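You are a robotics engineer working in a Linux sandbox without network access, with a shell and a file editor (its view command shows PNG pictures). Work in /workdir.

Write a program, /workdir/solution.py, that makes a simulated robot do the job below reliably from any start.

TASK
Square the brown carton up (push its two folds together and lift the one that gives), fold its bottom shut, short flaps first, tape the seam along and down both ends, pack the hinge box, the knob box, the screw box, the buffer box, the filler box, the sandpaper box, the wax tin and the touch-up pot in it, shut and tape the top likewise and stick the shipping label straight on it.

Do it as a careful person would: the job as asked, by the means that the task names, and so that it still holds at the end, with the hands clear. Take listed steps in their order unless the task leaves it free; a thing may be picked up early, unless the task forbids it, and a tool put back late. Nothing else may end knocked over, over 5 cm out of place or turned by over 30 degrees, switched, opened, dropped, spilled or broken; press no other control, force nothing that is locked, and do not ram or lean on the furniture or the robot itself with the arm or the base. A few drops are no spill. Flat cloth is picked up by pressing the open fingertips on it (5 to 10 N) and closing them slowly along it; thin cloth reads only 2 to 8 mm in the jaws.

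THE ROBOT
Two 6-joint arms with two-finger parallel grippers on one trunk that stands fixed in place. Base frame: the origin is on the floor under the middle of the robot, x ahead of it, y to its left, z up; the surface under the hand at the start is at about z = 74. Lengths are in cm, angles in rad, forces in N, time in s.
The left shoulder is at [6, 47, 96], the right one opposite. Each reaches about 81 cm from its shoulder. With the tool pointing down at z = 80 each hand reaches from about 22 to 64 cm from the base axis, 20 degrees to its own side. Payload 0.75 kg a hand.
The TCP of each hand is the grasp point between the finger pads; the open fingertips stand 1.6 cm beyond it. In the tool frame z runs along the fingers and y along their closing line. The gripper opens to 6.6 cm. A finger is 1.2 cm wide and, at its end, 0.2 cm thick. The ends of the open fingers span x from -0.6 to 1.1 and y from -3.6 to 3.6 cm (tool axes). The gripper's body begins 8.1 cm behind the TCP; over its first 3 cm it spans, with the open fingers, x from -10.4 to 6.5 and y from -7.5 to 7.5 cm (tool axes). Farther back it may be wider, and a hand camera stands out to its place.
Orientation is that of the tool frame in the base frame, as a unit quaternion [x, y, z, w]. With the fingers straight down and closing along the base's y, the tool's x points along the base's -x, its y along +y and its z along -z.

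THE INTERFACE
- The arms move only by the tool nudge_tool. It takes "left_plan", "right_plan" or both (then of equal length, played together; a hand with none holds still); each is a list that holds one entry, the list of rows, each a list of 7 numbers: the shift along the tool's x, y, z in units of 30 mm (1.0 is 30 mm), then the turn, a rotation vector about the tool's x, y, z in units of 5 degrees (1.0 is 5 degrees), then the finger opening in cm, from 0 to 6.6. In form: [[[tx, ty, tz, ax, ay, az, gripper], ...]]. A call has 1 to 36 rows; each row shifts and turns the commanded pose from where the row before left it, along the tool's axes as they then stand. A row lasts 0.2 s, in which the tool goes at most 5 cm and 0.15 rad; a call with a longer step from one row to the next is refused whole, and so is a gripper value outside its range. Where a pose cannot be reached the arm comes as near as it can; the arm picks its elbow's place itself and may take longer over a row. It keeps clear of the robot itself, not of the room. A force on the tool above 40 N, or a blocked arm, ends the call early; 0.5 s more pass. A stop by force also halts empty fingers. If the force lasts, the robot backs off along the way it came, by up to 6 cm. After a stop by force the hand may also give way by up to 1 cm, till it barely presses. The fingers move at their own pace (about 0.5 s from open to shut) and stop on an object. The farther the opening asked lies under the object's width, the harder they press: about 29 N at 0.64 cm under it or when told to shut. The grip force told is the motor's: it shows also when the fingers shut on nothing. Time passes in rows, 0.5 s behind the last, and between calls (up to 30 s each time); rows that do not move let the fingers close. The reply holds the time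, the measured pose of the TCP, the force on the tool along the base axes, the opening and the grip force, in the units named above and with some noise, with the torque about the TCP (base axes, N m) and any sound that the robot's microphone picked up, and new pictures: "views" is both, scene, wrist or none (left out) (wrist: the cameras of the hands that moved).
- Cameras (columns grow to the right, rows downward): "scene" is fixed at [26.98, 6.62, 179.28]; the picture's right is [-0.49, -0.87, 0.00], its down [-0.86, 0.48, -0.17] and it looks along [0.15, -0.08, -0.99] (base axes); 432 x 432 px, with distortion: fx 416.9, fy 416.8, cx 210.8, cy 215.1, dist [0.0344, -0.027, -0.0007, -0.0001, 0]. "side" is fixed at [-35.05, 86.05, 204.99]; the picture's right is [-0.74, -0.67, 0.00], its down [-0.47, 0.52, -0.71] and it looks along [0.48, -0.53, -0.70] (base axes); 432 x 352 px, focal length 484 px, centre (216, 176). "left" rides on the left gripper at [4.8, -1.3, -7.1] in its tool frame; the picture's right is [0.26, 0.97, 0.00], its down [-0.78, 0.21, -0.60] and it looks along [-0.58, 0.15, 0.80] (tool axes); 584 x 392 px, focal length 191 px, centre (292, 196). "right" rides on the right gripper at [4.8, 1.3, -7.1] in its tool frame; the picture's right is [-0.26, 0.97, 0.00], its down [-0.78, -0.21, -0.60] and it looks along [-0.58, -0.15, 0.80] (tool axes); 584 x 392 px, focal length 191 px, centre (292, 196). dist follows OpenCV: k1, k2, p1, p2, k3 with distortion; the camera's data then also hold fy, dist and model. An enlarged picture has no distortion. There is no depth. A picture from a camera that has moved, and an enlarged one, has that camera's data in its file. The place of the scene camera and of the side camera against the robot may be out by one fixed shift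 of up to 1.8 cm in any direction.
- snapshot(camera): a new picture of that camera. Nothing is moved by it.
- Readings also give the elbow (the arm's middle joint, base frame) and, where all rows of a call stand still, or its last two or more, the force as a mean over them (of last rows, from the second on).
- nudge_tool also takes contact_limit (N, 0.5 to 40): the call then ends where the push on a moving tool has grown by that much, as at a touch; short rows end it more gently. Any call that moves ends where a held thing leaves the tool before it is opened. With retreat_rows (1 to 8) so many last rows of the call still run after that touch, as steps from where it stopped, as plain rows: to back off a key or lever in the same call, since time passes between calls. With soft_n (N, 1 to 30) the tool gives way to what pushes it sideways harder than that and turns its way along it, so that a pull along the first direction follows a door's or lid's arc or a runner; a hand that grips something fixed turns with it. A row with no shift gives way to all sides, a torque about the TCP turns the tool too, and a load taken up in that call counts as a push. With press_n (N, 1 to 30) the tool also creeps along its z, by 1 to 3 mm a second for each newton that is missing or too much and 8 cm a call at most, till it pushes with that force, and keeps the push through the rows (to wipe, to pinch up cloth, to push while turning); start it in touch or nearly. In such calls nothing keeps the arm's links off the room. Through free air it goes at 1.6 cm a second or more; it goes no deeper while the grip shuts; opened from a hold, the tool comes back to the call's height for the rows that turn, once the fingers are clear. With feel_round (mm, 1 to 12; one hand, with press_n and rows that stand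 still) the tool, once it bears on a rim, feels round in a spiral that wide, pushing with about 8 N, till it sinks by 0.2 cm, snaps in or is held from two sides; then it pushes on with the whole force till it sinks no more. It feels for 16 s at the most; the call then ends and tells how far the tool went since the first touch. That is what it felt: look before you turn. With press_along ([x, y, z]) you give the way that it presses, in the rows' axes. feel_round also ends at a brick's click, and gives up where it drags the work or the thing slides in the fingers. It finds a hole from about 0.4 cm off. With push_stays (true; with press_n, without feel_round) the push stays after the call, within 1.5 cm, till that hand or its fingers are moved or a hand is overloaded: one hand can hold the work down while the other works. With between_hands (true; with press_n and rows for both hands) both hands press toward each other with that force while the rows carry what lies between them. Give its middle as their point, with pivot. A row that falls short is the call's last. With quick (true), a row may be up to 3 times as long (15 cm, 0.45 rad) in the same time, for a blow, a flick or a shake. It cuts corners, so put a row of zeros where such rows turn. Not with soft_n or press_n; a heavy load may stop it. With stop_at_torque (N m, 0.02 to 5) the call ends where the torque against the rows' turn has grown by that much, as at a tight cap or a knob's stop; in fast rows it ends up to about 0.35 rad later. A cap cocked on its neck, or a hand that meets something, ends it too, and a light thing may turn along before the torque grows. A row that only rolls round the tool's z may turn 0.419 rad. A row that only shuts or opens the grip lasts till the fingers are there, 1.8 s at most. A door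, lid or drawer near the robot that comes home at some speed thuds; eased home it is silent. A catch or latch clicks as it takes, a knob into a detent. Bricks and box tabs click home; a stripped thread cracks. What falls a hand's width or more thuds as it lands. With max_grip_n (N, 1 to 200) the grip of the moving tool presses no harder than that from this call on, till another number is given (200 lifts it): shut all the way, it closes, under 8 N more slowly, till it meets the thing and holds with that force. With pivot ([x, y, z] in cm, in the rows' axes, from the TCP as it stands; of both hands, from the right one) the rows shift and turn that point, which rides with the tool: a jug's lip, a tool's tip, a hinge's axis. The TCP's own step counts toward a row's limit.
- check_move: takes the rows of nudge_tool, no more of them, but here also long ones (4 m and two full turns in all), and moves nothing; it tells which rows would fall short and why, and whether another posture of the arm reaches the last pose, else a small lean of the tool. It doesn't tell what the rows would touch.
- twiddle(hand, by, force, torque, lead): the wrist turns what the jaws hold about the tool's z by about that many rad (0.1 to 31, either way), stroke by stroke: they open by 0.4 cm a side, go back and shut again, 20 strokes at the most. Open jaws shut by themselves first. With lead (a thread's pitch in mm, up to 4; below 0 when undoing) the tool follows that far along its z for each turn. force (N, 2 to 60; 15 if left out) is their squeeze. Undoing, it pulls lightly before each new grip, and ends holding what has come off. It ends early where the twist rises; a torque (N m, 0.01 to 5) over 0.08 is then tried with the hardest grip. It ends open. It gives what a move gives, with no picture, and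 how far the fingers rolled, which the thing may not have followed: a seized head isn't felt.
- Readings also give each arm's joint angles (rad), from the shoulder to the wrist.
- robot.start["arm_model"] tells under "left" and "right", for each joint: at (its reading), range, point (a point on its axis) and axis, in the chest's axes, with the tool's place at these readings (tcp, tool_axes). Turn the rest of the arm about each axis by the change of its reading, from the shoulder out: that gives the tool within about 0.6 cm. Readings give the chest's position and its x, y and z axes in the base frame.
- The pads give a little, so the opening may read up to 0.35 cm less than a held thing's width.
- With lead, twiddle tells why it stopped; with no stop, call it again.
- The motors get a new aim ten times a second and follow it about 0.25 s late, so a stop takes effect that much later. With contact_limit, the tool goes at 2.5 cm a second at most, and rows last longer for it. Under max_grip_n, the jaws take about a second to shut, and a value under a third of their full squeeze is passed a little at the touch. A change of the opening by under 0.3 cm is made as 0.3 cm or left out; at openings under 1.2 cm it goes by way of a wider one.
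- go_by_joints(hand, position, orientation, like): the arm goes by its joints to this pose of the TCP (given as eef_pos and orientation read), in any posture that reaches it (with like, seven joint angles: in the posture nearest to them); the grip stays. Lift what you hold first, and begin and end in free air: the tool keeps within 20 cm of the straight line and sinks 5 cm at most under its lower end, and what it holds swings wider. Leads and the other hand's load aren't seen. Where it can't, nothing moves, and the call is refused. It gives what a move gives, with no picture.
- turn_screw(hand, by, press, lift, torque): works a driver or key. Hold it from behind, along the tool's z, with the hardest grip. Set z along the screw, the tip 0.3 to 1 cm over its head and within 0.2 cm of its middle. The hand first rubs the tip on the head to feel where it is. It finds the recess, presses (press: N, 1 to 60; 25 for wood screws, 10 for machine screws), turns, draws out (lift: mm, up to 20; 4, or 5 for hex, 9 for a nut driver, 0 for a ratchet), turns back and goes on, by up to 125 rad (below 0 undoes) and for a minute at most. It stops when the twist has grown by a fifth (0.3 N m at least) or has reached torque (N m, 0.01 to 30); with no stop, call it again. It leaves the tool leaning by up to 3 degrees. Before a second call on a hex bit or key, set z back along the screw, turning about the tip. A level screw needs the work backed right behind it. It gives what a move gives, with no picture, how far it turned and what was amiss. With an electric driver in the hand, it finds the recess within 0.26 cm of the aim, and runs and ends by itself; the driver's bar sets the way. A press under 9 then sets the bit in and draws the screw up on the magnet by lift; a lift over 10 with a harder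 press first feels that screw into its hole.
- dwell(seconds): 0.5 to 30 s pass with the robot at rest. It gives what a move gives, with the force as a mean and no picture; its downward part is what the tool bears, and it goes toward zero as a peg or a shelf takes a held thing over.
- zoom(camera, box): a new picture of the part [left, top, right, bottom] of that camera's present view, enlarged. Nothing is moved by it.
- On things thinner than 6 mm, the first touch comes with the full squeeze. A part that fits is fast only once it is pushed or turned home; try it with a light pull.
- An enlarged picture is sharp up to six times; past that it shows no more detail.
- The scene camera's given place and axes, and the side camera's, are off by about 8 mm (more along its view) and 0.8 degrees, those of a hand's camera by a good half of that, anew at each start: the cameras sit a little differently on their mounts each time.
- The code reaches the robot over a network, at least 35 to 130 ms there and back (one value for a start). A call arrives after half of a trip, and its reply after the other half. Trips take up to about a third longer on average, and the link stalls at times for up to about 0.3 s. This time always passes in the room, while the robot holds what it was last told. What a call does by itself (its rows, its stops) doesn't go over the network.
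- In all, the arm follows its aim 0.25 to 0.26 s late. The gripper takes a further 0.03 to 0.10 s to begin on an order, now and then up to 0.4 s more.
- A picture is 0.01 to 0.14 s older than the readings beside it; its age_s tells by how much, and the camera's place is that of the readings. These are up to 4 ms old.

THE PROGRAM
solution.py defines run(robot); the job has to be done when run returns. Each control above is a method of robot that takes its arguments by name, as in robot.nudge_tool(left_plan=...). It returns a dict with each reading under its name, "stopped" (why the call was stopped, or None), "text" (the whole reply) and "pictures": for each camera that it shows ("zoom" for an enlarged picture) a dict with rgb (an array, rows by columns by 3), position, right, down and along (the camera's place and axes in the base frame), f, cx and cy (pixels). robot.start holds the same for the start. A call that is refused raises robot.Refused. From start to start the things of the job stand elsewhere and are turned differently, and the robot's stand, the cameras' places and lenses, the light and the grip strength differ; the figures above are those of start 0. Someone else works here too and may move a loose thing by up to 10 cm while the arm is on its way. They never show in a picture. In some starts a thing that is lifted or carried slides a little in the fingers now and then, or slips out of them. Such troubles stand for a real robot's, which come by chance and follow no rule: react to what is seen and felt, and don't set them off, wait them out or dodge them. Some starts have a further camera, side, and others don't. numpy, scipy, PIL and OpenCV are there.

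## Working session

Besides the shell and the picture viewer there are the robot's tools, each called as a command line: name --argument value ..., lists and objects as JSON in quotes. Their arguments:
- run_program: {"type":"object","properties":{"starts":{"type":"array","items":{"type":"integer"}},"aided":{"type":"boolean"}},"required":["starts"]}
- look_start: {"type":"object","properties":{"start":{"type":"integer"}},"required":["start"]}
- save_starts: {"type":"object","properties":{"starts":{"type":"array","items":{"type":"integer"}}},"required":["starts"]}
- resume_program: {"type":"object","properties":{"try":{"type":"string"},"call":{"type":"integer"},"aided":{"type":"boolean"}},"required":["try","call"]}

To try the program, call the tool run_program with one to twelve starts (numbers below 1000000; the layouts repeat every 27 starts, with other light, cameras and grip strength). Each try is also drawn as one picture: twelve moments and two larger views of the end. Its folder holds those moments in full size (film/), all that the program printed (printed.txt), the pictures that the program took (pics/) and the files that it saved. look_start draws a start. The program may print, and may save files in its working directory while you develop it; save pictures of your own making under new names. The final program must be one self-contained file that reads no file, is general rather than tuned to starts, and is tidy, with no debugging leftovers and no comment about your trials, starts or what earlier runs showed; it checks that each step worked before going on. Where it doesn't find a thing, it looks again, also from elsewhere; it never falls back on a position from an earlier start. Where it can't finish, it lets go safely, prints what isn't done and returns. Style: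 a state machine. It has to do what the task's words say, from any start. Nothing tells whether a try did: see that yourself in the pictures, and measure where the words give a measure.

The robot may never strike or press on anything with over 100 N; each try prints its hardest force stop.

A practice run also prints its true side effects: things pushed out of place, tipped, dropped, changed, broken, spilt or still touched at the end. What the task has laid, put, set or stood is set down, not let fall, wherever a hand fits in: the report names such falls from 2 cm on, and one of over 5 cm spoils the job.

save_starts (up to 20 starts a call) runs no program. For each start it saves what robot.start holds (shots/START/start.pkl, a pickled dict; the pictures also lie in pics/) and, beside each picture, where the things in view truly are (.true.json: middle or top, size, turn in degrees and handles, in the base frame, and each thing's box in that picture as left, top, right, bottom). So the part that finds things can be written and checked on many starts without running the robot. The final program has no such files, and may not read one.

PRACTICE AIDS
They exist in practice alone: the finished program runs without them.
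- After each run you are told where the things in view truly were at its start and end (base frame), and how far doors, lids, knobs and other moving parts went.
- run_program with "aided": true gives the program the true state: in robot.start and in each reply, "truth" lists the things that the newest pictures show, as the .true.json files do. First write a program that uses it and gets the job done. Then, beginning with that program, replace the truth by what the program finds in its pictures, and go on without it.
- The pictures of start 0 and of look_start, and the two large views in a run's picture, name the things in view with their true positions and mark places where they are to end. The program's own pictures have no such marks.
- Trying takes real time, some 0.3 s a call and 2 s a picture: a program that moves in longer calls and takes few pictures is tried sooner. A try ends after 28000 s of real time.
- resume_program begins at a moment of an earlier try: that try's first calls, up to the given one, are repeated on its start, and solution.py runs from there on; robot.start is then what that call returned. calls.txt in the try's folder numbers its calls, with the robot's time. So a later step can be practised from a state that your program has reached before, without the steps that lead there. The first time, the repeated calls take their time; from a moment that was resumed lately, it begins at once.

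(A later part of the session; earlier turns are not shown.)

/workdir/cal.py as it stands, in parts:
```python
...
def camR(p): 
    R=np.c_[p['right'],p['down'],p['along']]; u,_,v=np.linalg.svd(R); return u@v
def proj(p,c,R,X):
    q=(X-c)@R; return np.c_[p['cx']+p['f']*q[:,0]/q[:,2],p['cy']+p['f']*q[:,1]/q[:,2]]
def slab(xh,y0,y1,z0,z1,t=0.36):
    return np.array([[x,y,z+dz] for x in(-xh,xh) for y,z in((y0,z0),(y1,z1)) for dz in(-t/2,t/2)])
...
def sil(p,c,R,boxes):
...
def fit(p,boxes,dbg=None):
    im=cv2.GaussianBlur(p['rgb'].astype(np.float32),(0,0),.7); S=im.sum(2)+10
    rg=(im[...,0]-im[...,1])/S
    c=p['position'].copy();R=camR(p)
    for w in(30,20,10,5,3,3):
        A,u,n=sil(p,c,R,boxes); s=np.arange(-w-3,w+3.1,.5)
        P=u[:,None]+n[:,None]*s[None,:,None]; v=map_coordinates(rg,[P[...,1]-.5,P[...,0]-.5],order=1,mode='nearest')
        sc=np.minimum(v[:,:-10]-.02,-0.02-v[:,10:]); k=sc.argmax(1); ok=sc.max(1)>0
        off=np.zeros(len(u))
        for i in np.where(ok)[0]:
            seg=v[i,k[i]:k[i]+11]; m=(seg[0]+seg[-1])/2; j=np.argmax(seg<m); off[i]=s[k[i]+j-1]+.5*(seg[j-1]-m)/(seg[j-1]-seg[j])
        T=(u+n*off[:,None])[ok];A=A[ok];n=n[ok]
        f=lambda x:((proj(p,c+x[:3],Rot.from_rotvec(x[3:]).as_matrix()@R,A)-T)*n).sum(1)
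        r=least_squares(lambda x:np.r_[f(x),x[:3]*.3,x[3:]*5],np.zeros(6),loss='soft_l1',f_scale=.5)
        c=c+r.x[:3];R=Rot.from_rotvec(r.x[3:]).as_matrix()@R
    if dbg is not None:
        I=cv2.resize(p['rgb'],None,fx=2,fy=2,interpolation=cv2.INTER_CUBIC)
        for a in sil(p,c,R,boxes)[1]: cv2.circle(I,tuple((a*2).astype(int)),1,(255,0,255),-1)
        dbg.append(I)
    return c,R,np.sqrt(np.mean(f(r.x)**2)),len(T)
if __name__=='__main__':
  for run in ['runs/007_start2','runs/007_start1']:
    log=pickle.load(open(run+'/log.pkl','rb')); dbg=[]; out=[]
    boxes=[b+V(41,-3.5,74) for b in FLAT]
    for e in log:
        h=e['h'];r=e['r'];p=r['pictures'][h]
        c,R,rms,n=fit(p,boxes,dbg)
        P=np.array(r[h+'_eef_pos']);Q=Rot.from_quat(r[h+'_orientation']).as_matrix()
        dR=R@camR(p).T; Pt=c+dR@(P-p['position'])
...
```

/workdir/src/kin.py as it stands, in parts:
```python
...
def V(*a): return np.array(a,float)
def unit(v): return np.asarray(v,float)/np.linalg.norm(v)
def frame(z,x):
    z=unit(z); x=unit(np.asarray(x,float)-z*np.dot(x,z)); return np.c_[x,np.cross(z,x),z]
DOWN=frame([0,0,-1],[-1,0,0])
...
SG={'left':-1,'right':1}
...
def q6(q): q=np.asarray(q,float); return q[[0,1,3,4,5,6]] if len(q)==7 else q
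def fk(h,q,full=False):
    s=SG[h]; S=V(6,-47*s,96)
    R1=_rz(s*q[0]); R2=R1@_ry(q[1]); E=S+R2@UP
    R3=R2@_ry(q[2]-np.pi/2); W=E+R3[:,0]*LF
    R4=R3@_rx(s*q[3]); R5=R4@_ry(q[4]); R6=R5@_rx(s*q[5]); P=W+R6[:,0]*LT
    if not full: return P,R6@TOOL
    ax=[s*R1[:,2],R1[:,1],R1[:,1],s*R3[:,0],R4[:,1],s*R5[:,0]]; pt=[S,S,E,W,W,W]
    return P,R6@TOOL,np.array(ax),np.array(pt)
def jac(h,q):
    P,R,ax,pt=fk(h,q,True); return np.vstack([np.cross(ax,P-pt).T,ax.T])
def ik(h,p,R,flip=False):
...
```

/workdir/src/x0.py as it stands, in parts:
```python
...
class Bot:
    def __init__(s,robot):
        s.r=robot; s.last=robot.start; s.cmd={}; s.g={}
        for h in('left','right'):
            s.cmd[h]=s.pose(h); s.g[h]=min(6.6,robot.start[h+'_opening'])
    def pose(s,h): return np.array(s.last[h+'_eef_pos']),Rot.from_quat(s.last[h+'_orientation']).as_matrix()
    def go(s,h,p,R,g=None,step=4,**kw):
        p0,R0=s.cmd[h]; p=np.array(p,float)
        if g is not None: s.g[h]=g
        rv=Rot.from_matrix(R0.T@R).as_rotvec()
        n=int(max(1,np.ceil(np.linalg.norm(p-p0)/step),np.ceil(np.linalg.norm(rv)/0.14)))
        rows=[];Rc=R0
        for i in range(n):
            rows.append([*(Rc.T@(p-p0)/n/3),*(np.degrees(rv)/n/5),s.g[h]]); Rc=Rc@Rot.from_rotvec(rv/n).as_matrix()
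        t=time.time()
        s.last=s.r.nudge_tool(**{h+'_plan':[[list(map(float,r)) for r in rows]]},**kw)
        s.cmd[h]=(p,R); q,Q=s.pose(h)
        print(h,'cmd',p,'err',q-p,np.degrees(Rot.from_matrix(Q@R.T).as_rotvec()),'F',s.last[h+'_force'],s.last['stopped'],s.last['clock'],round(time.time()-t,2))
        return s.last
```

View /workdir/v/a.png

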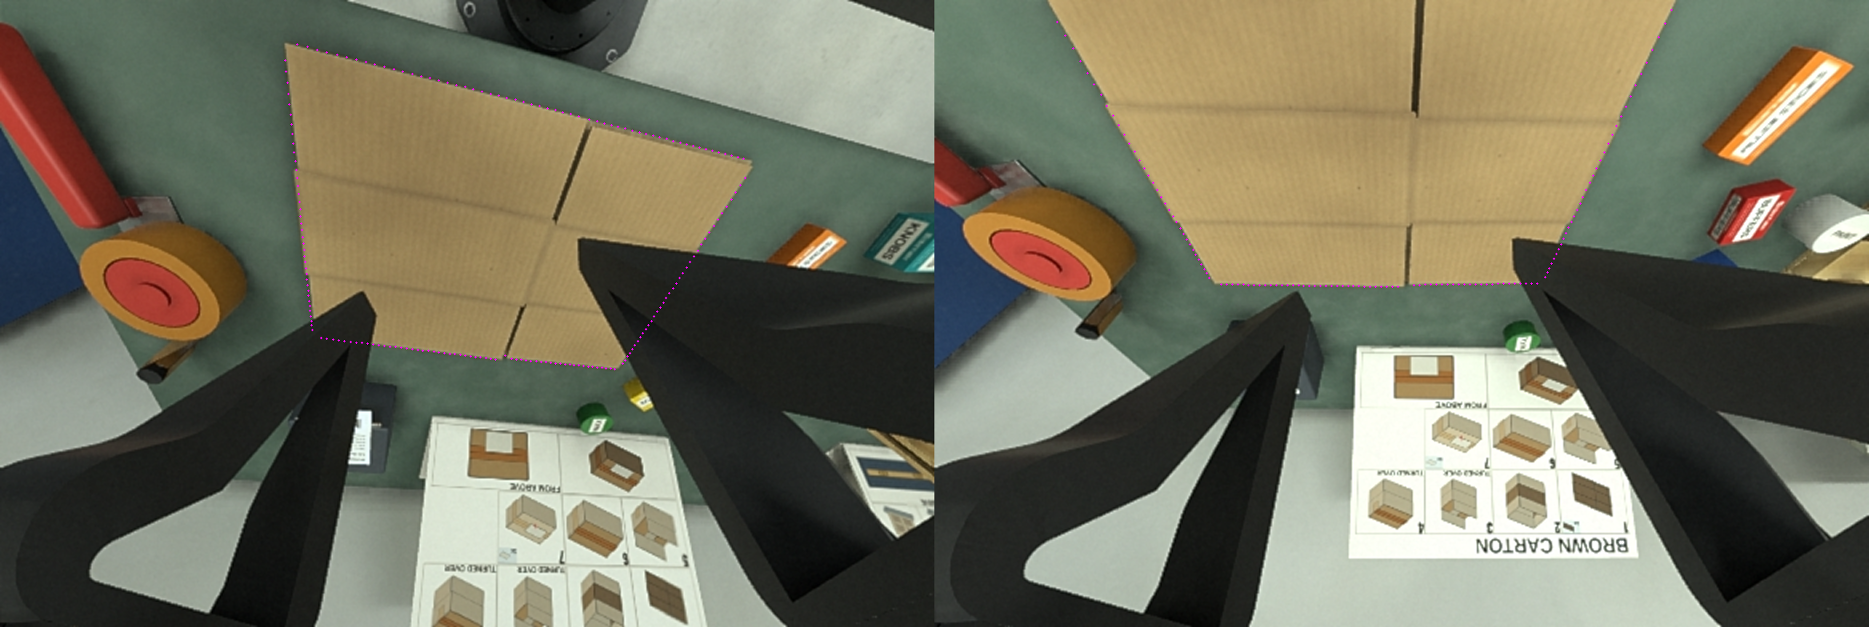

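```bash
cd /workdir; cat > ba.py <<'E'
from cal import *
from scipy.sparse import lil_matrix
def handcam(h): 
    s=SG[h]; r=unit(V(-0.2555*s,0.9668,0)); a=V(-0.5765,-0.1524*s,0.8028); a=unit(a-r*(a@r)); return V(4.8,1.3*s,-7.1),np.c_[r,np.cross(a,r),a]
def feats(p):
    g=cv2.cvtColor(p['rgb'],cv2.COLOR_RGB2GRAY)
    k,d=cv2.SIFT_create(contrastThreshold=0.02,enable_precise_upscale=True).detectAndCompute(g,p.get('mask'))
    u=np.array([a.pt for a in k])+.5
    d=np.sqrt(d/d.sum(1,keepdims=True))
    return np.c_[(u[:,0]-p['cx'])/p['f'],(u[:,1]-p['cy'])/p['f'],np.ones(len(u))],d
def matches(F):
    M=[]
    for i in range(len(F)):
        for j in range(i):
            S=F[i][1]@F[j][1].T; D=np.sqrt(np.maximum(2-2*S,0)); a=D.argmin(1); ds=np.partition(D,1,axis=1)
            ok=(D.argmin(0)[a]==np.arange(len(a)))&(ds[:,0]<.75*ds[:,1])
            for k in np.where(ok)[0]: M.append((i,j,*F[i][0][k],*F[j][0][a[k]]))
    return np.array(M)
def epi(C,R,M):
    i=M[:,0].astype(int);j=M[:,1].astype(int); a=np.einsum('nij,nj->ni',R[i],M[:,2:5]); b=np.einsum('nij,nj->ni',R[j],M[:,5:8]); t=C[j]-C[i]
    na=np.cross(t,b);nb=np.cross(a,t); e=(a*na).sum(1)
    ga=np.einsum('nij,ni->nj',R[i],na)[:,:2]; gb=np.einsum('nij,ni->nj',R[j],nb)[:,:2]
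    return 190*e/np.sqrt((ga**2).sum(1)+(gb**2).sum(1))
def edges(p,c,R,boxes,w):
    if 'rg' not in p:
        im=cv2.GaussianBlur(p['rgb'].astype(np.float32),(0,0),.7); p['rg']=(im[...,0]-im[...,1])/(im.sum(2)+10); p['rm']=im[...,0]-im[...,1]
    A,u,n=sil(p,c,R,boxes); s=np.arange(-w-3,w+3.1,.5)
    P=u[:,None]+n[:,None]*s[None,:,None]; v=map_coordinates(p['rg'],[P[...,1]-.5,P[...,0]-.5],order=1,mode='nearest')
    v2=map_coordinates(p['rm'],[P[...,1]-.5,P[...,0]-.5],order=1,mode='nearest')
    sc=np.minimum(v[:,:-10]-.02,-0.02-v[:,10:]); k=sc.argmax(1); ok=sc.max(1)>0
    off=np.zeros(len(u))
    for i in np.where(ok)[0]:
        seg=v2[i,k[i]:k[i]+11]; m=(seg[0]+seg[-1])/2; j=np.argmax(seg<m); off[i]=s[k[i]+j-1]+.5*(seg[j-1]-m)/(seg[j-1]-seg[j])
    return A[ok],(u+n*off[:,None])[ok],n[ok]
def flat(g):
    return [slab(5.05,-12-g[0],12+g[0],.18,.18),slab(13.6+g[1],-11.8-g[2],11.8+g[2],.18,.18),slab(4.7,-29-g[0],-12,.8+g[3],.2),slab(13.25+g[1],-28.8-g[4],-12.2,.8+g[3],.2),
      slab(5.05,-29-g[0],-5,1.2+g[5],1.2+g[5]),slab(13.6+g[1],-28.8-g[2],-5.2,1.2+g[5],1.2+g[5]),slab(4.7,-5,12+g[0],1.2+g[5],.6+g[6]),slab(13.25+g[1],-4.8,11.8+g[4],1.2+g[5],.6+g[6])]
def gn(f,x,it=4,c=.7,npri=0):
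    for _ in range(it):
        r=f(x); J=np.array([(f(x+np.eye(len(x))[k]*1e-4)-r)/1e-4 for k in range(len(x))]).T
        w=1/(1+(r/c)**2); w[len(r)-npri:]=1
        x=x-np.linalg.solve(J.T@(J*w[:,None]),J.T@(w*r))
    return x
if __name__=='__main__':
  for run in sys.argv[1:]:
    log=pickle.load(open(run+'/log.pkl','rb')); Ps=[e['r']['pictures'][e['h']] for e in log]; N=len(Ps)
    for h in SG:
        A=np.array([cv2.cvtColor(p['rgb'],cv2.COLOR_RGB2GRAY) for p,e in zip(Ps,log) if e['h']==h])
        m=cv2.dilate((np.percentile(A,85,axis=0)<55).astype(np.uint8),np.ones((13,13)))
        for p,e in zip(Ps,log):
            if e['h']==h: p['mask']=(1-m)*255
    F=[feats(p) for p in Ps]; M=matches(F); print(len(M),'matches')
    org=V(41,-3.5,74)
    qs=[ik(e['h'],np.array(e['r'][e['h']+'_eef_pos']),Rot.from_quat(e['r'][e['h']+'_orientation']).as_matrix())[0] for e in log]
    def poses(x,free):
        C=[];R=[]
        for k,(e,p,q) in enumerate(zip(log,Ps,qs)):
            h=e['h'];o=x[:12] if h=='left' else x[12:24]
            P0,Q0=fk(h,q); P,Q=fk(h,q+np.radians(o[:6])); c0=Q0.T@(p['position']-P0); r0=Q0.T@camR(p)
            c=P+Q@(c0+o[6:9]); r=Q@Rot.from_rotvec(np.radians(o[9:12])).as_matrix()@r0
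            if free is not None: d=free[6*k:6*k+6]; W=P-20*Q[:,2]; c=c+d[:3]; r=Rot.from_rotvec(np.radians(d[3:])).as_matrix()@r
            C.append(c);R.append(r)
        return np.array(C),np.array(R)
    pri=np.tile(np.r_[[1/2.]*6,[1/.3]*3,[1/.5]*3],2)
    x=np.zeros(24); g=np.zeros(7)
    for w in(20,10,5,3):
        C,R=poses(x,None); E=[edges(p,c,r,[b+org for b in flat(g)],w) for p,c,r in zip(Ps,C,R)]
        def f(x):
            C,R=poses(x,None); return np.concatenate([epi(C,R,M)*.5]+[((proj(p,c,r,A)-T)*n).sum(1) for p,c,r,(A,T,n) in zip(Ps,C,R,E)]+[x*pri])
        x=gn(f,x,3,w/4,24)
    C,R=poses(x,None); e=epi(C,R,M); print(x[:12],x[12:],np.median(abs(e)),np.median(abs(f(x)[len(M):])),sep='\n')
    M=M[abs(e)<4]; y=np.zeros(6*N)
    for w in(3,2):
        C,R=poses(x,y); E=[edges(p,c,r,[b+org for b in flat(g)],w) for p,c,r in zip(Ps,C,R)]
        def f(y):
            C,R=poses(x,y); return np.concatenate([epi(C,R,M)*1]+[.5*((proj(p,c,r,A)-T)*n).sum(1) for p,c,r,(A,T,n) in zip(Ps,C,R,E)]+[y*.5])
        y=gn(f,y,2,.4,6*N)
    C,R=poses(x,y); print(np.median(abs(epi(C,R,M))),np.median(abs(f(y)[len(M):]))*2)
    for k,e in enumerate(log):
        h=e['h']; Q=fk(h,qs[k])[1]; qc=ik(h,*e['cmd'])[0]
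        print(h[0],y[6*k:6*k+3],Q.T@y[6*k+3:6*k+6],'lag',np.degrees(qs[k]-qc),'dq',np.sign(qs[k]-qs[k-1]).astype(int))
    pickle.dump((C,R,x,qs),open(run+'/ba.pkl','wb'))
E
time python3 ba.py runs/007_start2 runs/007_start1
```

```text
11446 matches
[-0.74 -0.03  0.66  2.06 -1.1   0.43 -0.36 -0.08 -0.3   0.5  -0.16  0.03]
[ 0.83  1.08 -0.31 -3.9  -0.82  3.78  0.26 -0.07 -0.88 -0.64  0.62  0.3 ]
0.7270243406735236
0.6667969936129144
0.1683732230227924 0.2976885272454297
r [ 0.02  0.13 -0.06] [-0.03  0.08  0.12] lag [ 0.31  0.88  0.12  0.24 -0.17  0.43] dq [-1 -1  1  1  1 -1]
r [0.15 0.13 0.12] [-0.62 -0.21  0.58] lag [-0.17 -1.01 -0.19  0.03 -0.09  0.3 ] dq [ 1  1  1 -1 -1 -1]
r [-0.04 -0.07  0.3 ] [-0.01  0.38 -0.3 ] lag [-0.27 -0.75  0.42  0.16 -0.12 -0.49] dq [ 1  1 -1 -1  1  1]
r [ 0.42  0.19 -0.01] [-0.53  0.16  0.28] lag [ 0.34  1.06 -0.06 -0.38 -0.43  1.  ] dq [-1 -1  1 -1 -1 -1]
r [ 0.05 -0.15  0.3 ] [ 0.12  0.2  -0.49] lag [ 0.12 -1.16  0.83 -0.34  0.02  0.12] dq [ 1  1 -1  1 -1  1]
r [0.11 0.14 0.13] [0.02 0.31 0.07] lag [ 0.34  1.06 -0.39  0.2   0.1   0.05] dq [-1 -1  1 -1 -1  1]
r [ 0.03  0.04 -0.03] [-0.02  0.23  0.24] lag [ 0.53 -0.15  0.89 -0.49 -0.7   0.89] dq [-1 -1 -1  1  1 -1]
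r [ 0.15 -0.02  0.16] [-0.38  0.06  0.04] lag [-0.1  -0.76  0.11  0.34 -0.18  0.19] dq [ 1  1 -1 -1  1 -1]
r [ 0.02 -0.14  0.1 ] [-0.21  0.3  -0.12] lag [-0.02 -0.86  0.62  0.18 -0.15 -0.22] dq [ 1  1 -1 -1  1  1]
r [ 0.13 -0.07  0.07] [-0.12  0.66 -0.08] lag [-0.13  1.53  0.24  0.3  -0.1  -0.  ] dq [ 1 -1 -1 -1  1  1]
r [ 0.04 -0.05  0.24] [ 0.12  0.18 -0.14] lag [ 0.08 -0.58 -0.87 -0.39  0.47 -0.09] dq [-1  1  1  1 -1  1]
r [ 0.14 -0.02  0.04] [-0.31  0.07 -0.01] lag [-0.09  1.54 -0.77  0.07  0.5   0.55] dq [ 1 -1  1 -1 -1 -1]
l [-0.02  0.13  0.16] [-0.12  0.16 -0.31] lag [ 0.08 -0.79  0.37 -1.26  1.08  1.4 ] dq [ 1  1 -1  1 -1  1]
l [ 0.26 -0.13  0.06] [ 0.33  0.12 -0.42] lag [-0.09  2.36 -0.3  -0.42  0.27 -0.06] dq [ 1 -1 -1 -1  1  1]
l [0.18 0.06 0.15] [ 0.44  0.09 -0.41] lag [-0.07 -0.38  0.36 -0.6   0.01  0.13] dq [ 1  1 -1 -1  1  1]
l [ 0.09  0.13 -0.04] [ 0.2  -0.31 -0.01] lag [ 0.28  1.76 -0.24 -0.75 -0.38  0.77] dq [-1 -1  1  1  1 -1]
l [-0.07 -0.11  0.04] [-0.01  0.33  0.28] lag [ 0.14 -0.54  0.34  0.05  0.88 -0.55] dq [-1  1 -1 -1 -1  1]
l [ 0.19 -0.12  0.14] [0.05 0.33 0.22] lag [-0.01 -0.31  0.14 -0.29  0.2  -0.09] dq [ 1  1 -1 -1  1  1]
l [ 0.12 -0.19 -0.01] [-0.1   0.35 -0.64] lag [-0.12  1.83 -0.34 -0.24  0.36  0.61] dq [ 1 -1  1 -1 -1 -1]
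l [0.07 0.11 0.24] [0.29 0.41 0.23] lag [-0.15 -0.2   0.15 -0.23  0.28 -0.5 ] dq [ 1  1 -1 -1  1  1]
l [-0.01 -0.27  0.12] [-0.49  0.17  0.03] lag [ 0.4   2.23 -0.59 -1.25  0.36  0.75] dq [-1 -1  1  1 -1 -1]
l [-0.06 -0.05 -0.17] [-0.06  0.02  0.03] lag [ 0.2   2.31 -0.25 -0.36  0.32  0.47] dq [-1 -1 -1  1  1 -1]
l [-0.07 -0.31 -0.  ] [-0.19  0.31 -0.17] lag [ 0.34  2.18 -1.1  -0.98  0.86  0.54] dq [-1 -1  1  1 -1 -1]
l [0.1  0.1  0.16] [ 0.31 -0.01  0.02] lag [-0.31 -0.6   0.57 -0.14  0.04 -0.7 ] dq [ 1  1 -1 -1  1  1]
10859 matches
[-0.44  0.89 -0.71 -0.96  2.37 -1.15 -0.61  0.28 -0.39  0.43  0.63  0.14]
[-0.27  0.21  0.45  1.56 -1.81 -0.31  0.27 -0.14  0.14 -0.31 -0.03  0.14]
0.6045257939794838
0.5013993670737815
0.20380367278188066 0.2786189334524258
r [ 0.11 -0.18  0.01] [-0.33  0.14  0.05] lag [ 0.25  0.63  0.13  0.17 -0.02  0.27] dq [-1 -1  1  1  1 -1]
r [-0.02 -0.15  0.04] [-0.17 -0.18  0.16] lag [-0.25 -0.79 -0.4   0.16  0.58 -0.  ] dq [ 1  1  1 -1 -1 -1]
r [ 0.09 -0.23  0.1 ] [-0.3   0.22 -0.04] lag [ 0.06 -0.99  0.99  0.19 -0.51 -0.26] dq [ 1  1 -1 -1  1  1]
r [0.18 0.05 0.14] [-0.27  0.16  0.26] lag [ 0.44  0.64 -0.04  0.12 -0.12  0.76] dq [-1 -1  1 -1 -1 -1]
r [ 0.1  -0.18  0.15] [-0.31  0.09 -0.08] lag [-0.25 -1.04  0.94  0.06  0.08 -0.82] dq [ 1  1 -1  1 -1  1]
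r [ 0.09 -0.13  0.11] [-0.36  0.23 -0.04] lag [-0.25  0.89  0.    0.73 -0.14 -0.87] dq [-1 -1  1 -1 -1  1]
r [ 0.12 -0.13  0.  ] [-0.27  0.08  0.12] lag [ 0.2  -0.13  1.06  0.01 -0.97  0.32] dq [-1  1 -1  1  1 -1]
r [ 0.11 -0.16  0.05] [-0.43  0.02  0.05] lag [-0.1  -0.76  0.34  0.32 -0.26 -0.05] dq [ 1  1 -1 -1  1 -1]
r [ 0.1  -0.27 -0.02] [-0.37  0.12 -0.1 ] lag [-0.47 -0.92  0.85  0.63 -0.38 -0.66] dq [ 1  1 -1 -1  1  1]
r [ 0.19 -0.21  0.08] [-0.38  0.35  0.01] lag [-0.36  1.33  0.46  0.49 -0.2  -0.38] dq [ 1 -1 -1 -1  1  1]
r [ 0.11 -0.29  0.01] [-0.34  0.18 -0.07] lag [-0.08 -0.59 -0.41 -0.13  0.09 -0.56] dq [-1  1  1  1 -1  1]
r [ 0.09 -0.1   0.02] [-0.33  0.04  0.2 ] lag [-0.07  1.21 -0.2   0.24  0.03 -0.  ] dq [ 1 -1  1 -1 -1 -1]
l [-0.02 -0.14  0.21] [ 0.03  0.34 -0.47] lag [-0.07 -0.93  1.12 -0.88  0.51  0.58] dq [ 1  1 -1  1 -1  1]
l [ 0.18 -0.05  0.02] [ 0.3   0.14 -0.26] lag [-0.21  1.65  0.86 -0.37 -0.49  0.05] dq [ 1 -1 -1 -1  1  1]
l [ 0.16 -0.03  0.15] [ 0.2   0.24 -0.19] lag [-0.16 -0.58  0.92 -0.08 -0.33 -0.44] dq [ 1  1 -1 -1  1  1]
l [0.15 0.11 0.  ] [ 0.19 -0.31 -0.14] lag [ 0.22  2.1  -0.92 -0.59  0.29  0.66] dq [-1 -1  1  1  1 -1]
l [-0.04 -0.2   0.04] [0.02 0.25 0.01] lag [ 0.22 -0.37  0.58 -0.16  0.12 -0.43] dq [-1  1 -1 -1 -1  1]
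l [ 0.14 -0.2   0.25] [-0.22  0.51  0.23] lag [-0.1  -0.43  0.68 -0.11 -0.28 -0.29] dq [ 1  1 -1 -1  1  1]
l [ 0.25 -0.05 -0.07] [ 0.14  0.4  -0.39] lag [ 0.03  1.8  -0.49 -0.42  0.48  0.78] dq [ 1 -1  1 -1 -1 -1]
l [ 0.27 -0.1   0.23] [-0.05  0.49  0.26] lag [-0.26 -0.81  1.56 -0.13 -1.   -0.09] dq [ 1  1 -1 -1  1  1]
l [ 0.1  -0.16  0.3 ] [-0.35  0.42  0.21] lag [ 0.34  2.43 -1.16 -1.1   0.77  0.48] dq [-1 -1  1  1 -1 -1]
l [ 0.02 -0.11 -0.06] [-0.13  0.07  0.1 ] lag [ 0.24  1.6   0.89 -0.49 -0.6   0.53] dq [-1 -1 -1  1  1 -1]
l [-0.04 -0.31 -0.02] [-0.08  0.24 -0.36] lag [ 0.21  1.86 -0.99 -0.52  1.18  0.33] dq [-1 -1  1  1 -1 -1]
l [ 0.08 -0.    0.19] [0.03 0.22 0.25] lag [-0.27 -0.11 -0.03 -0.15  0.36 -0.21] dq [ 1  1 -1 -1  1  1]
real	0m10.998s
user	0m15.518s
sys	0m0.248s
```

```bash
cd /workdir; cat > lag.py <<'E'
from cal import *
rows=[]
for run in sys.argv[1:]:
    log=pickle.load(open(run+'/log.pkl','rb')); prev={}
    for e in log:
        h=e['h'];r=e['r']; q=ik(h,np.array(r[h+'_eef_pos']),Rot.from_quat(r[h+'_orientation']).as_matrix())[0]; qc=ik(h,*e['cmd'])[0]
        J=jac(h,q); J[:3]/=100; tau=J.T@np.r_[r[h+'_force'],r[h+'_wrist_torque']]
        P,R,ax,pt=fk(h,q,True); S=pt[0]
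        rad=lambda X:np.hypot(*(X-S)[:2])/100
        rows.append(np.r_[np.degrees(q-qc),tau,rad(pt[2]),rad(pt[3]),rad(P)])
A=np.array(rows)
for j in range(6):
    X=np.c_[A[:,6+j],np.ones(len(A))]
    c=np.linalg.lstsq(X,A[:,j],rcond=None)[0]; print(j,c,'sd',A[:,j].std().round(2),(A[:,j]-X@c).std().round(2),'tau',np.percentile(A[:,6+j],[5,25,75,95]))
    X=np.c_[X,A[:,12:]]
    c=np.linalg.lstsq(X,A[:,j],rcond=None)[0]; print('   ',c,(A[:,j]-X@c).std().round(2))
print(A[12:24])
E
python3 lag.py runs/007_start2 runs/007_start1
```

```text
0 [0.26 0.02] sd 0.24 0.21 tau [-0.67 -0.2   0.23  0.62]
    [ 0.23 -1.06 -5.27  2.9   1.34] 0.2
1 [0.08 0.34] sd 1.19 1.19 tau [-0.89 -0.07  1.04  1.95]
    [ -0.01  -6.5  -28.33  13.54  11.17] 1.14
2 [0.22 0.05] sd 0.65 0.43 tau [-2.71 -1.94  2.34  2.88]
    [ 0.25  0.76 -0.68 -1.32  0.  ] 0.41
3 [ 0.09 -0.18] sd 0.45 0.45 tau [-0.09 -0.03  0.09  0.19]
    [ 0.32  1.75  2.23  2.88 -7.29] 0.35
4 [-0.08  0.07] sd 0.47 0.46 tau [-2.1  -1.17  1.49  2.12]
    [ -0.11   1.02   8.39 -10.35   4.7 ] 0.41
5 [1.78 0.11] sd 0.52 0.52 tau [-0.04 -0.03  0.01  0.04]
    [  0.69  -2.98 -15.56   3.93   7.97] 0.46
[[ 0.08 -0.79  0.37 -1.26  1.08  1.4   0.09  0.15  2.11 -0.04  1.46 -0.03  0.22  0.5   0.6 ]
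 [-0.09  2.36 -0.3  -0.42  0.27 -0.06 -0.46  1.54  0.95 -0.15  0.14 -0.01  0.21  0.5   0.58]
 [-0.07 -0.38  0.36 -0.6   0.01  0.13 -0.35  1.1   2.86  0.1   2.01  0.01  0.23  0.53  0.6 ]
 [ 0.28  1.76 -0.24 -0.75 -0.38  0.77  0.05 -0.69 -3.18 -0.01 -2.35 -0.06  0.21  0.5   0.55]
 [ 0.14 -0.54  0.34  0.05  0.88 -0.55  0.25  0.73  2.75  0.1   2.15 -0.03  0.23  0.52  0.6 ]
 [-0.01 -0.31  0.14 -0.29  0.2  -0.09 -0.11  1.07  3.03  0.09  2.19  0.02  0.24  0.53  0.57]
 [-0.12  1.83 -0.34 -0.24  0.36  0.61  1.    0.03 -2.27  0.08 -1.54  0.01  0.17  0.46  0.55]
 [-0.15 -0.2   0.15 -0.23  0.28 -0.5  -1.45  1.65  2.89  0.18  2.35 -0.02  0.27  0.57  0.6 ]
 [ 0.4   2.23 -0.59 -1.25  0.36  0.75  0.68 -0.05 -2.76  0.06 -2.35 -0.03  0.25  0.54  0.58]
 [ 0.2   2.31 -0.25 -0.36  0.32  0.47  0.18  2.22  1.25  0.05 -0.03  0.02  0.22  0.52  0.54]
 [ 0.34  2.18 -1.1  -0.98  0.86  0.54 -0.07  0.34 -2.41  0.01 -1.68  0.    0.17  0.45  0.54]
 [-0.31 -0.6   0.57 -0.14  0.04 -0.7  -0.22  1.16  2.8   0.15  1.82 -0.01  0.23  0.52  0.56]]
```

```bash
cd /workdir; sed -i "s/^        print(h,'cmd'/        s.log.append(dict(h=h,cmd=(p,R),r={k:v for k,v in s.last.items() if k!='pictures'})); pickle.dump(s.log,open('log.pkl','wb'))\n        if 0: print(h,'cmd'/; s/s.r=robot; /s.r=robot; s.log=[]; /" src/x0.py; cat src/x0.py src/kin.py > solution.py; cat >> solution.py <<'E'
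def run(robot):
    b=Bot(robot); h='right'
    p=V(45,-15,90); R=DOWN
    b.go(h,p,R,g=0)
    for d in (V(0,0,.5),V(0,0,-.5),V(.4,0,0),V(-.4,0,0),V(0,.4,0),V(0,-.4,0)):
        for i in range(7):
            p=p+d; b.go(h,p,R)
    b.go(h,p+V(0,0,6),R)
    for i in range(3): b.go(h,p+V(0,0,6),R)
    robot.dwell(seconds=10); b.go(h,p+V(0,0,6),R)
    p=V(52,-36,90); b.go(h,p,R)
    p=V(52,-36,79); b.go(h,p,R)
    b.go(h,V(52,-36,72),R,contact_limit=6,step=.5)
    b.cmd[h]=b.pose(h); p,R=b.cmd[h]
    b.go(h,p,R)
    for i in range(6): p=p+V(0,0,-.5); b.go(h,p,R)
    for i in range(10): p=p+V(0,0,.6); b.go(h,p,R)
    b.go(h,p,R,press_n=8)
    b.cmd[h]=b.pose(h); p,R=b.cmd[h]
    b.go(h,p,R)
    b.go(h,p+V(0,0,8),R)
    b.last=robot.go_by_joints(hand=h,position=[45,-15,90],orientation=[0,1,0,0]); print(b.last['text'])
    b.cmd[h]=(V(45,-15,90),DOWN); b.go(h,*b.cmd[h])
E
cat > lg.py <<'E'
from cal import *
log=pickle.load(open(sys.argv[1]+'/log.pkl','rb'))
for e in log:
    h=e['h'];r=e['r']; P=np.array(r[h+'_eef_pos']); q=q6(r[h+'_joint angles']);q=ik(h,P,Rot.from_quat(r[h+'_orientation']).as_matrix())[0]; qc=ik(h,*e['cmd'])[0]
    print(e['cmd'][0],P-e['cmd'][0],np.round(np.degrees(q-qc),1),r[h+'_force'],r['stopped'] or '')
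E
```

```text
(no output)
```

run_program --starts '[2]'

```text
start 2: the program ran to its end; ended at 78 s after 74 calls; force stops 1, the hardest at 47 N; side effects: none; picture: runs/008_start2/film.png
truly, at the start (base frame, cm): brown carton middle [41.0, -3.5, 74.2], turned -90.0 degrees; hinge box middle [37.1, 13.9, 75.8], turned -92.0 degrees; brown carton inside top [36.5, -3.5, 82.8], turned -90.0 degrees; knob box middle [27.5, 25.7, 76.0], turned 158.0 degrees; screw box middle [65.2, 21.4, 75.4], turned -83.0 degrees; buffer box middle [35.7, 29.5, 75.1], turned -169.0 degrees; filler box middle [52.3, 16.1, 75.1], turned -78.0 degrees; sandpaper box middle [47.8, 30.5, 75.2], turned -45.0 degrees; wax tin middle [61.5, -5.5, 75.3], turned -15.0 degrees; touch-up pot middle [36.5, 22.1, 76.0], turned -11.0 degrees; shipping label middle [65.5, -28.0, 81.5], turned -90.0 degrees; brown carton back bottom flap middle [31.6, -20.5, 75.2], turned to 0.0 degrees (shut 90.0, open 0.0); brown carton front bottom flap middle [31.6, -3.5, 74.2], turned to 0.0 degrees (shut 90.0, open 0.0); end rail middle [39.0, 42.5, 84.3], turned -90.0 degrees; brown carton left bottom flap middle [32.0, 0.0, 74.9], turned to 0.0 degrees (shut 90.0, open 0.0); brown carton back wall middle [41.0, -20.5, 75.2], turned to 178.0 degrees (shut 90.0, open 0.0)
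truly, at the end (base frame, cm): brown carton middle [41.0, -3.5, 74.2], turned -90.0 degrees; hinge box middle [37.1, 13.9, 75.8], turned -92.0 degrees; brown carton inside top [36.5, -3.5, 82.8], turned -90.0 degrees; knob box middle [27.5, 25.7, 76.0], turned 158.0 degrees; screw box middle [65.2, 21.4, 75.4], turned -83.0 degrees; buffer box middle [35.7, 29.5, 75.1], turned -169.0 degrees; filler box middle [52.3, 16.1, 75.1], turned -78.0 degrees; sandpaper box middle [47.8, 30.5, 75.2], turned -45.0 degrees; wax tin middle [61.5, -5.5, 75.3], turned -15.0 degrees; touch-up pot middle [36.5, 22.1, 76.0], turned -11.0 degrees; shipping label middle [65.5, -28.0, 81.5], turned -90.0 degrees; brown carton back wall middle [41.0, -20.5, 75.2], turned to 178.0 degrees (shut 90.0, open 0.0); brown carton back top flap middle [50.4, -20.5, 75.2], turned to 0.0 degrees (shut 90.0, open 0.0); brown carton right wall middle [41.0, -24.0, 74.5], turned to 2.0 degrees (shut 90.0, open 0.0); brown carton right top flap middle [50.0, -24.0, 74.5], turned to -0.0 degrees (shut 90.0, open 0.0); brown carton front top flap middle [50.4, -3.5, 74.2], turned to 0.0 degrees (shut 90.0, open 0.0)
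truly, parts that move: brown carton back bottom flap turns from 90 (shut) to 0 (open) degrees: 0 at the start, 0 to 0 on the way, 0 at the end; brown carton front bottom flap turns from 90 (shut) to 0 (open) degrees: 0 at the start, 0 to 0 on the way, 0 at the end; brown carton left bottom flap turns from 90 (shut) to 0 (open) degrees: 0 at the start, 0 to 0 on the way, 0 at the end; brown carton back wall turns from 90 (shut) to 0 (open) degrees: 178 at the start, 178 to 178 on the way, 178 at the end; brown carton back top flap turns from 90 (shut) to 0 (open) degrees: 0 at the start, 0 to 0 on the way, 0 at the end; brown carton right wall turns from 90 (shut) to 0 (open) degrees: 2 at the start, 2 to 2 on the way, 2 at the end; brown carton right top flap turns from 90 (shut) to 0 (open) degrees: -0 at the start, -0 to -0 on the way, -0 at the end; brown carton front top flap turns from 90 (shut) to 0 (open) degrees: 0 at the start, 0 to 0 on the way, 0 at the end
clock: 77.0
left_eef_pos: [39.65, 20.3, 98.59]
left_orientation: [0.0, 1.0, 0.006, -0.006]
left_force: [-0.3, 0.3, -0.3]
left_wrist_torque: [0.02, 0.02, -0.02]
left_opening: 6.61
left_gripper_force: 0.1
left_joint angles: [0.672, 0.267, 0.0, 1.464, -0.002, 1.428, 0.67]
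left_elbow: [16.69, 38.51, 123.4]
right_eef_pos: [44.79, -15.35, 89.35]
right_orientation: [0.0, 1.0, -0.003, -0.007]
right_force: [-6.4, -6.7, 0.0]
right_wrist_torque: [0.11, -0.11, -0.01]
right_opening: 0.0
right_gripper_force: 0.0
right_joint angles: [0.682, 0.586, 0.0, 1.267, 0.003, 1.304, 0.682]
right_elbow: [22.69, -33.42, 117.7]
chest position: [-0.01, 0.01, 95.99]
chest axes: [[1.0, 0.0, 0.0], [0.0, 1.0, 0.0], [0.0, 0.0, 1.0]]
stops so far: 1, the hardest at 47 N
```

```bash
cd /workdir; python3 lg.py $(ls -d runs/* | tail -1) | sed 's/  */ /g; s/\[ /[/g; s/ \]/]/g'
```

```text
[45. -15. 90.] [-0.59 0.11 0.44] [0.4 -1.1 1. 0.3 0. 0.5] [-6.2, -6.0, -0.9] 
[45. -15. 90.5] [-0.38 0.14 0.16] [0.3 -0.7 0.8 0.3 -0.4 0.3] [-6.4, -4.4, -1.7] 
[45. -15. 91.] [-0.29 0.11 0.01] [0.2 -0.4 0.6 0.3 -0.3 0.3] [-5.8, -4.3, -2.3] 
[45. -15. 91.5] [-0.31 0.09 -0.26] [0.2 -0.1 0.6 0.2 -0.3 0.3] [-5.7, -3.6, -3.1] 
[45. -15. 92.] [-0.22 0.1 -0.34] [0.2 0.2 0.2 0.2 -0.1 0.2] [-3.4, -3.1, -1.5] 
[45. -15. 92.5] [-0.28 0.02 -0.63] [0.2 0.4 0.5 0.2 -0.2 0.2] [-4.0, -3.3, -2.8] 
[45. -15. 93.] [-0.27 -0.07 -0.88] [0. 0.6 0.7 0.2 -0.3 0.1] [-3.4, -2.4, -3.2] 
[45. -15. 93.5] [-0.24 -0.05 -0.96] [0. 0.7 0.7 0.2 -0.4 0.1] [-2.2, -1.8, -2.8] 
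[45. -15. 93.] [-0.13 0.05 -0.44] [0. 0.5 -0.1 0.3 0.2 0.1] [1.9, 1.6, 0.2] 
[45. -15. 92.5] [0. 0.13 -0.07] [0. 0.3 -0.4 0.2 0.2 0.1] [4.0, 4.2, 1.8] 
[45. -15. 92.] [0.07 0.2 0.23] [0. 0.1 -0.7 0.3 0.3 0.1] [3.7, 2.4, 2.4] 
[45. -15. 91.5] [0.07 0.18 0.39] [0. -0.2 -0.5 0.2 0.2 0.1] [2.3, 2.2, 2.0] 
[45. -15. 91.] [0.11 0.22 0.55] [0. -0.3 -0.6 0.2 0.3 0.1] [1.4, 2.3, 1.8] 
[45. -15. 90.5] [0.07 0.19 0.74] [0. -0.6 -0.4 0.2 0.2 0.1] [1.0, 1.1, 2.2] 
[45. -15. 90.] [0.09 0.19 0.79] [-0. -0.7 -0.4 0.3 0.2 0.] [0.7, 1.7, 2.2] 
[45.4 -15. 90.] [-0.18 0.03 0.36] [0.1 -0.8 0.7 0.2 -0.3 0.1] [-6.7, -6.0, -0.9] 
[45.8 -15. 90.] [-0.13 -0.01 0.39] [-0. -0.8 0.6 0.2 -0.3 0.1] [-6.8, -5.6, -1.4] 
[46.2 -15. 90.] [-0.19 0.04 0.34] [0.1 -0.8 0.7 0.2 -0.4 0.1] [-8.5, -5.5, 0.0] 
[46.6 -15. 90.] [-0.15 0.03 0.37] [0. -0.8 0.6 0.2 -0.3 0.1] [-7.1, -5.1, -0.9] 
[47. -15. 90.] [-0.22 0.06 0.38] [0.1 -0.9 0.8 0.2 -0.4 0.2] [-8.5, -5.0, -0.6] 
[47.4 -15. 90.] [-0.18 0.06 0.34] [0.1 -0.7 0.6 0.3 -0.3 0.1] [-8.5, -5.6, -0.7] 
[47.8 -15. 90.] [-0.16 0.06 0.3] [0.1 -0.7 0.7 0.2 -0.4 0.1] [-8.9, -5.5, -1.1] 
[47.4 -15. 90.] [0.26 0.05 0.3] [-0.2 0. -0.6 0.2 0.1 -0.1] [1.4, 1.1, 1.9] 
[47. -15. 90.] [0.16 -0.02 -0.38] [-0.2 0.7 -0.6 0.3 0.2 -0.3] [5.8, 4.0, 1.4] 
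[46.6 -15. 90.] [0.13 -0.06 -0.99] [-0.3 1.5 -0.6 0.4 0.2 -0.4] [7.6, 5.7, -0.2] 
[46.2 -15. 90.] [0.05 -0.04 -1.42] [-0.2 2. -0.8 0.2 0.3 -0.3] [9.4, 7.4, -1.2] 
[45.8 -15. 90.] [0.05 -0.11 -1.36] [-0.2 1.9 -0.6 0.2 0.3 -0.3] [9.5, 6.2, -0.7] 
[45.4 -15. 90.] [0.03 -0.15 -1.28] [-0.2 1.7 -0.5 0.2 0.4 -0.3] [8.8, 6.6, -0.9] 
[45. -15. 90.] [0.08 -0.18 -1.27] [-0.3 1.7 -0.5 0.2 0.2 -0.3] [8.3, 5.6, -0.6] 
[45. -14.6 90.] [-0.08 -0.25 -1.13] [-0.3 1.2 0.1 0.3 0.1 -0.3] [-2.3, -2.1, -2.7] 
[45. -14.2 90.] [0. -0.2 -0.61] [-0.2 0.6 0.1 0.2 0. -0.3] [-4.3, -3.1, -1.8] 
[45. -13.8 90.] [0.01 -0.14 -0.15] [-0.2 0. 0.2 0.3 -0.1 -0.4] [-5.6, -4.3, -1.8] 
[45. -13.4 90.] [0.02 -0.15 0.25] [-0.2 -0.5 0.5 0.2 -0.2 -0.3] [-7.4, -6.3, -1.9] 
[45. -13. 90.] [0.05 -0.14 0.41] [-0.2 -0.7 0.4 0.2 -0.2 -0.3] [-7.6, -6.9, -1.5] 
[45. -12.6 90.] [0.05 -0.13 0.42] [-0.2 -0.7 0.4 0.2 -0.2 -0.3] [-6.9, -7.0, -0.8] 
[45. -12.2 90.] [0.01 -0.07 0.43] [-0.1 -0.6 0.2 0.1 -0. -0.1] [-7.7, -6.9, -2.3] 
[45. -12.6 90.] [-0.03 0.24 0.2] [0.2 0.1 -0.6 0.2 0.3 0.1] [3.0, 2.7, 1.7] 
[45. -13. 90.] [-0.06 0.19 -0.29] [0.1 0.7 -0.6 0.2 0.4 0.2] [4.7, 4.9, 1.9] 
[45. -13.4 90.] [-0.1 0.14 -0.82] [0.1 1.1 -0.3 0.3 0.1 0.1] [5.8, 6.4, 0.7] 
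[45. -13.8 90.] [-0.11 0.13 -1.24] [0.1 1.7 -0.5 0.2 0.2 0.2] [7.8, 7.6, -0.8] 
[45. -14.2 90.] [-0.18 0.12 -1.29] [0.2 1.7 -0.4 0.2 0.2 0.2] [8.5, 7.4, -0.5] 
[45. -14.6 90.] [-0.15 0.06 -1.28] [0.1 1.7 -0.5 0.3 0.3 0.1] [7.7, 7.3, -0.5] 
[45. -15. 90.] [-0.19 0.07 -1.35] [0.1 1.7 -0.2 0.2 0. 0.2] [7.9, 7.7, -0.9] 
[45. -15. 96.] [-0.2 -0.09 -1.81] [-0. 1.5 0.9 0.2 -0.5 0.1] [0.1, -0.2, -4.3] 
[45. -15. 96.] [-0.18 -0.08 -1.67] [0. 1.4 0.8 0.2 -0.4 0.1] [1.4, 0.7, -3.4] 
[45. -15. 96.] [-0.17 -0.07 -1.63] [-0. 1.4 0.8 0.2 -0.4 0.1] [2.7, 1.6, -2.2] 
[45. -15. 96.] [-0.18 -0.07 -1.6] [-0. 1.4 0.7 0.2 -0.4 0.1] [1.8, 1.9, -3.0] 
[45. -15. 96.] [-0.11 -0.02 -1.2] [-0.1 1.1 0.5 0.3 -0.3 0.] [2.4, 3.4, -1.5] 
[52. -36. 90.] [-0.21 0.37 -0.31] [0.2 0.2 0.3 0.7 -0.2 0.1] [4.3, 1.0, 0.9] 
[52. -36. 79.] [0.47 0.32 0.68] [-0.1 -0.3 -1.1 1. 0.7 -0.5] [1.2, -0.1, 2.4] 
[52. -36. 72.] [0.34 0.33 3.62] [-0. -4.4 -0. 1. 3.7 -0.6] [0.0, 0.1, 5.8] stopped in row 10 (right hand): the force on the tool changed by as much as was asked; the commanded pose now lies on the row's line, as far along as the tool got
[52.34 -35.67 75.62] [-0.01 0. 0.] [0. -0. 0. 0. -0. 0.] [0.1, 0.3, 3.9] 
[52.34 -35.67 75.12] [0. 0.01 0.5] [0. -0.6 0. -0. 0.6 0.] [-4.0, -1.4, 7.2] 
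[52.34 -35.67 74.62] [0.04 0.01 0.99] [0. -1.2 0. -0.1 1.1 0.1] [-6.0, -2.3, 12.0] 
[52.34 -35.67 74.12] [0.05 0.01 1.47] [0. -1.9 0.2 -0.1 1.5 -0.] [-14.6, -4.3, 19.0] 
[52.34 -35.67 73.62] [0.06 -0.01 1.98] [-0. -2.5 0.2 -0.1 2. -0.] [-18.0, -5.2, 28.0] 
[52.34 -35.67 73.12] [0.06 -0.04 2.49] [0.1 -3.2 0.5 -0.6 2.4 0.1] [-14.1, -4.2, 22.5] stopped in row 1 (right hand): the force on the tool passed its limit at 47 N (the readings are from after the stop); the commanded pose is now the measured one
[52.34 -35.67 72.62] [0.04 -0.01 3.02] [0.1 -3.9 0.6 -0.3 3. -0.2] [-8.4, -2.8, 10.6] 
[52.34 -35.67 73.22] [0.04 -0.03 2.43] [0. -3.2 0.5 -0.3 2.4 -0.1] [-3.0, -0.5, 5.1] 
[52.34 -35.67 73.82] [-0.05 -0.05 1.83] [0. -2.3 0.3 -0.3 2.1 0.1] [0.6, 1.2, -1.6] 
[52.34 -35.67 74.42] [-0.31 -0.12 1.26] [0.1 -1.6 0.3 -0.4 2.2 0.1] [4.2, 0.7, -3.7] 
[52.34 -35.67 75.02] [-0.33 -0.12 1.2] [0.1 -1.5 0.1 -0.4 2.3 0.1] [5.6, 1.3, -3.6] 
[52.34 -35.67 75.62] [-0.34 -0.11 1.19] [0.1 -1.5 0.1 -0.4 2.3 0.2] [5.2, 2.4, -4.1] 
[52.34 -35.67 76.22] [-0.44 -0.13 1.14] [0.1 -1.5 0.3 -0.3 2.2 0.2] [2.7, 0.6, -3.2] 
[52.34 -35.67 76.82] [-0.44 -0.14 1.16] [0.1 -1.5 0.2 -0.3 2.3 0.2] [4.2, 1.2, -3.6] 
[52.34 -35.67 77.42] [-0.52 -0.17 1.1] [0.1 -1.4 0.2 -0.4 2.5 0.3] [1.0, 0.1, -2.7] 
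[52.34 -35.67 78.02] [-0.56 -0.19 1.12] [0. -1.5 0.3 -0.2 2.4 0.2] [0.5, -0.7, -3.2] 
[52.34 -35.67 78.62] [-0.64 -0.2 0.95] [0. -1.3 0.3 -0.3 2.5 0.2] [-1.0, -0.8, -4.1] 
[52.34 -35.67 78.62] [-0.58 -0.17 1.01] [0.1 -1.3 0.2 -0.3 2.5 0.3] [-1.0, -0.4, -3.6] 
[51.76 -35.84 79.63] [0.03 0.02 0.04] [0. 0. -0.1 -0. 0.1 0.] [-1.0, -0.2, -2.4] 
[51.76 -35.84 87.63] [0.01 0. -0.31] [-0. 0.2 0.4 0.1 -0.7 -0.1] [0.2, 0.4, -3.7] 
[45. -15. 90.] [-0.19 -0.28 -0.68] [-0.1 0.3 0.8 0.1 -0.3 -0.] [-6.0, -6.3, -0.9] 
```

```bash
cd /workdir; cat src/x0.py src/kin.py > solution.py; cat >> solution.py <<'E'
def run(robot):
    b=Bot(robot); h='right'; out=[]
    b.go('left',[30,35,104],DOWN)
    sc=robot.start['pictures']['scene']; C=sc['position']
    p=V(45,-15,86); d=unit(p+V(0,0,12)-C); 
    z=unit(V(0,0,-1)-d*(-d[2]))
    def shot():
        P,R=b.pose(h); q=(P-9*R[:,2]-C); u=sc['cx']+sc['f']*(q@sc['right'])/(q@sc['along']); v=sc['cy']+sc['f']*(q@sc['down'])/(q@sc['along'])
        r=robot.zoom(camera='scene',box=[int(u-85),int(v-85),int(u+85),int(v+85)]); out.append((P,R,r['pictures']['zoom']))
    p=V(40,-30,88); d=unit(p+V(0,0,9)-C); z=unit(V(0,0,-1)-d*(-d[2]))
    b.go(h,p,frame(z,-d),g=0); shot()
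    b.go(h,p,frame(z,-d),g=6.6); shot()
    b.go(h,p,frame(z,np.cross(z,d)),g=0); shot()
    pickle.dump(out,open('sil.pkl','wb'))
E
```

```text
(no output)
```

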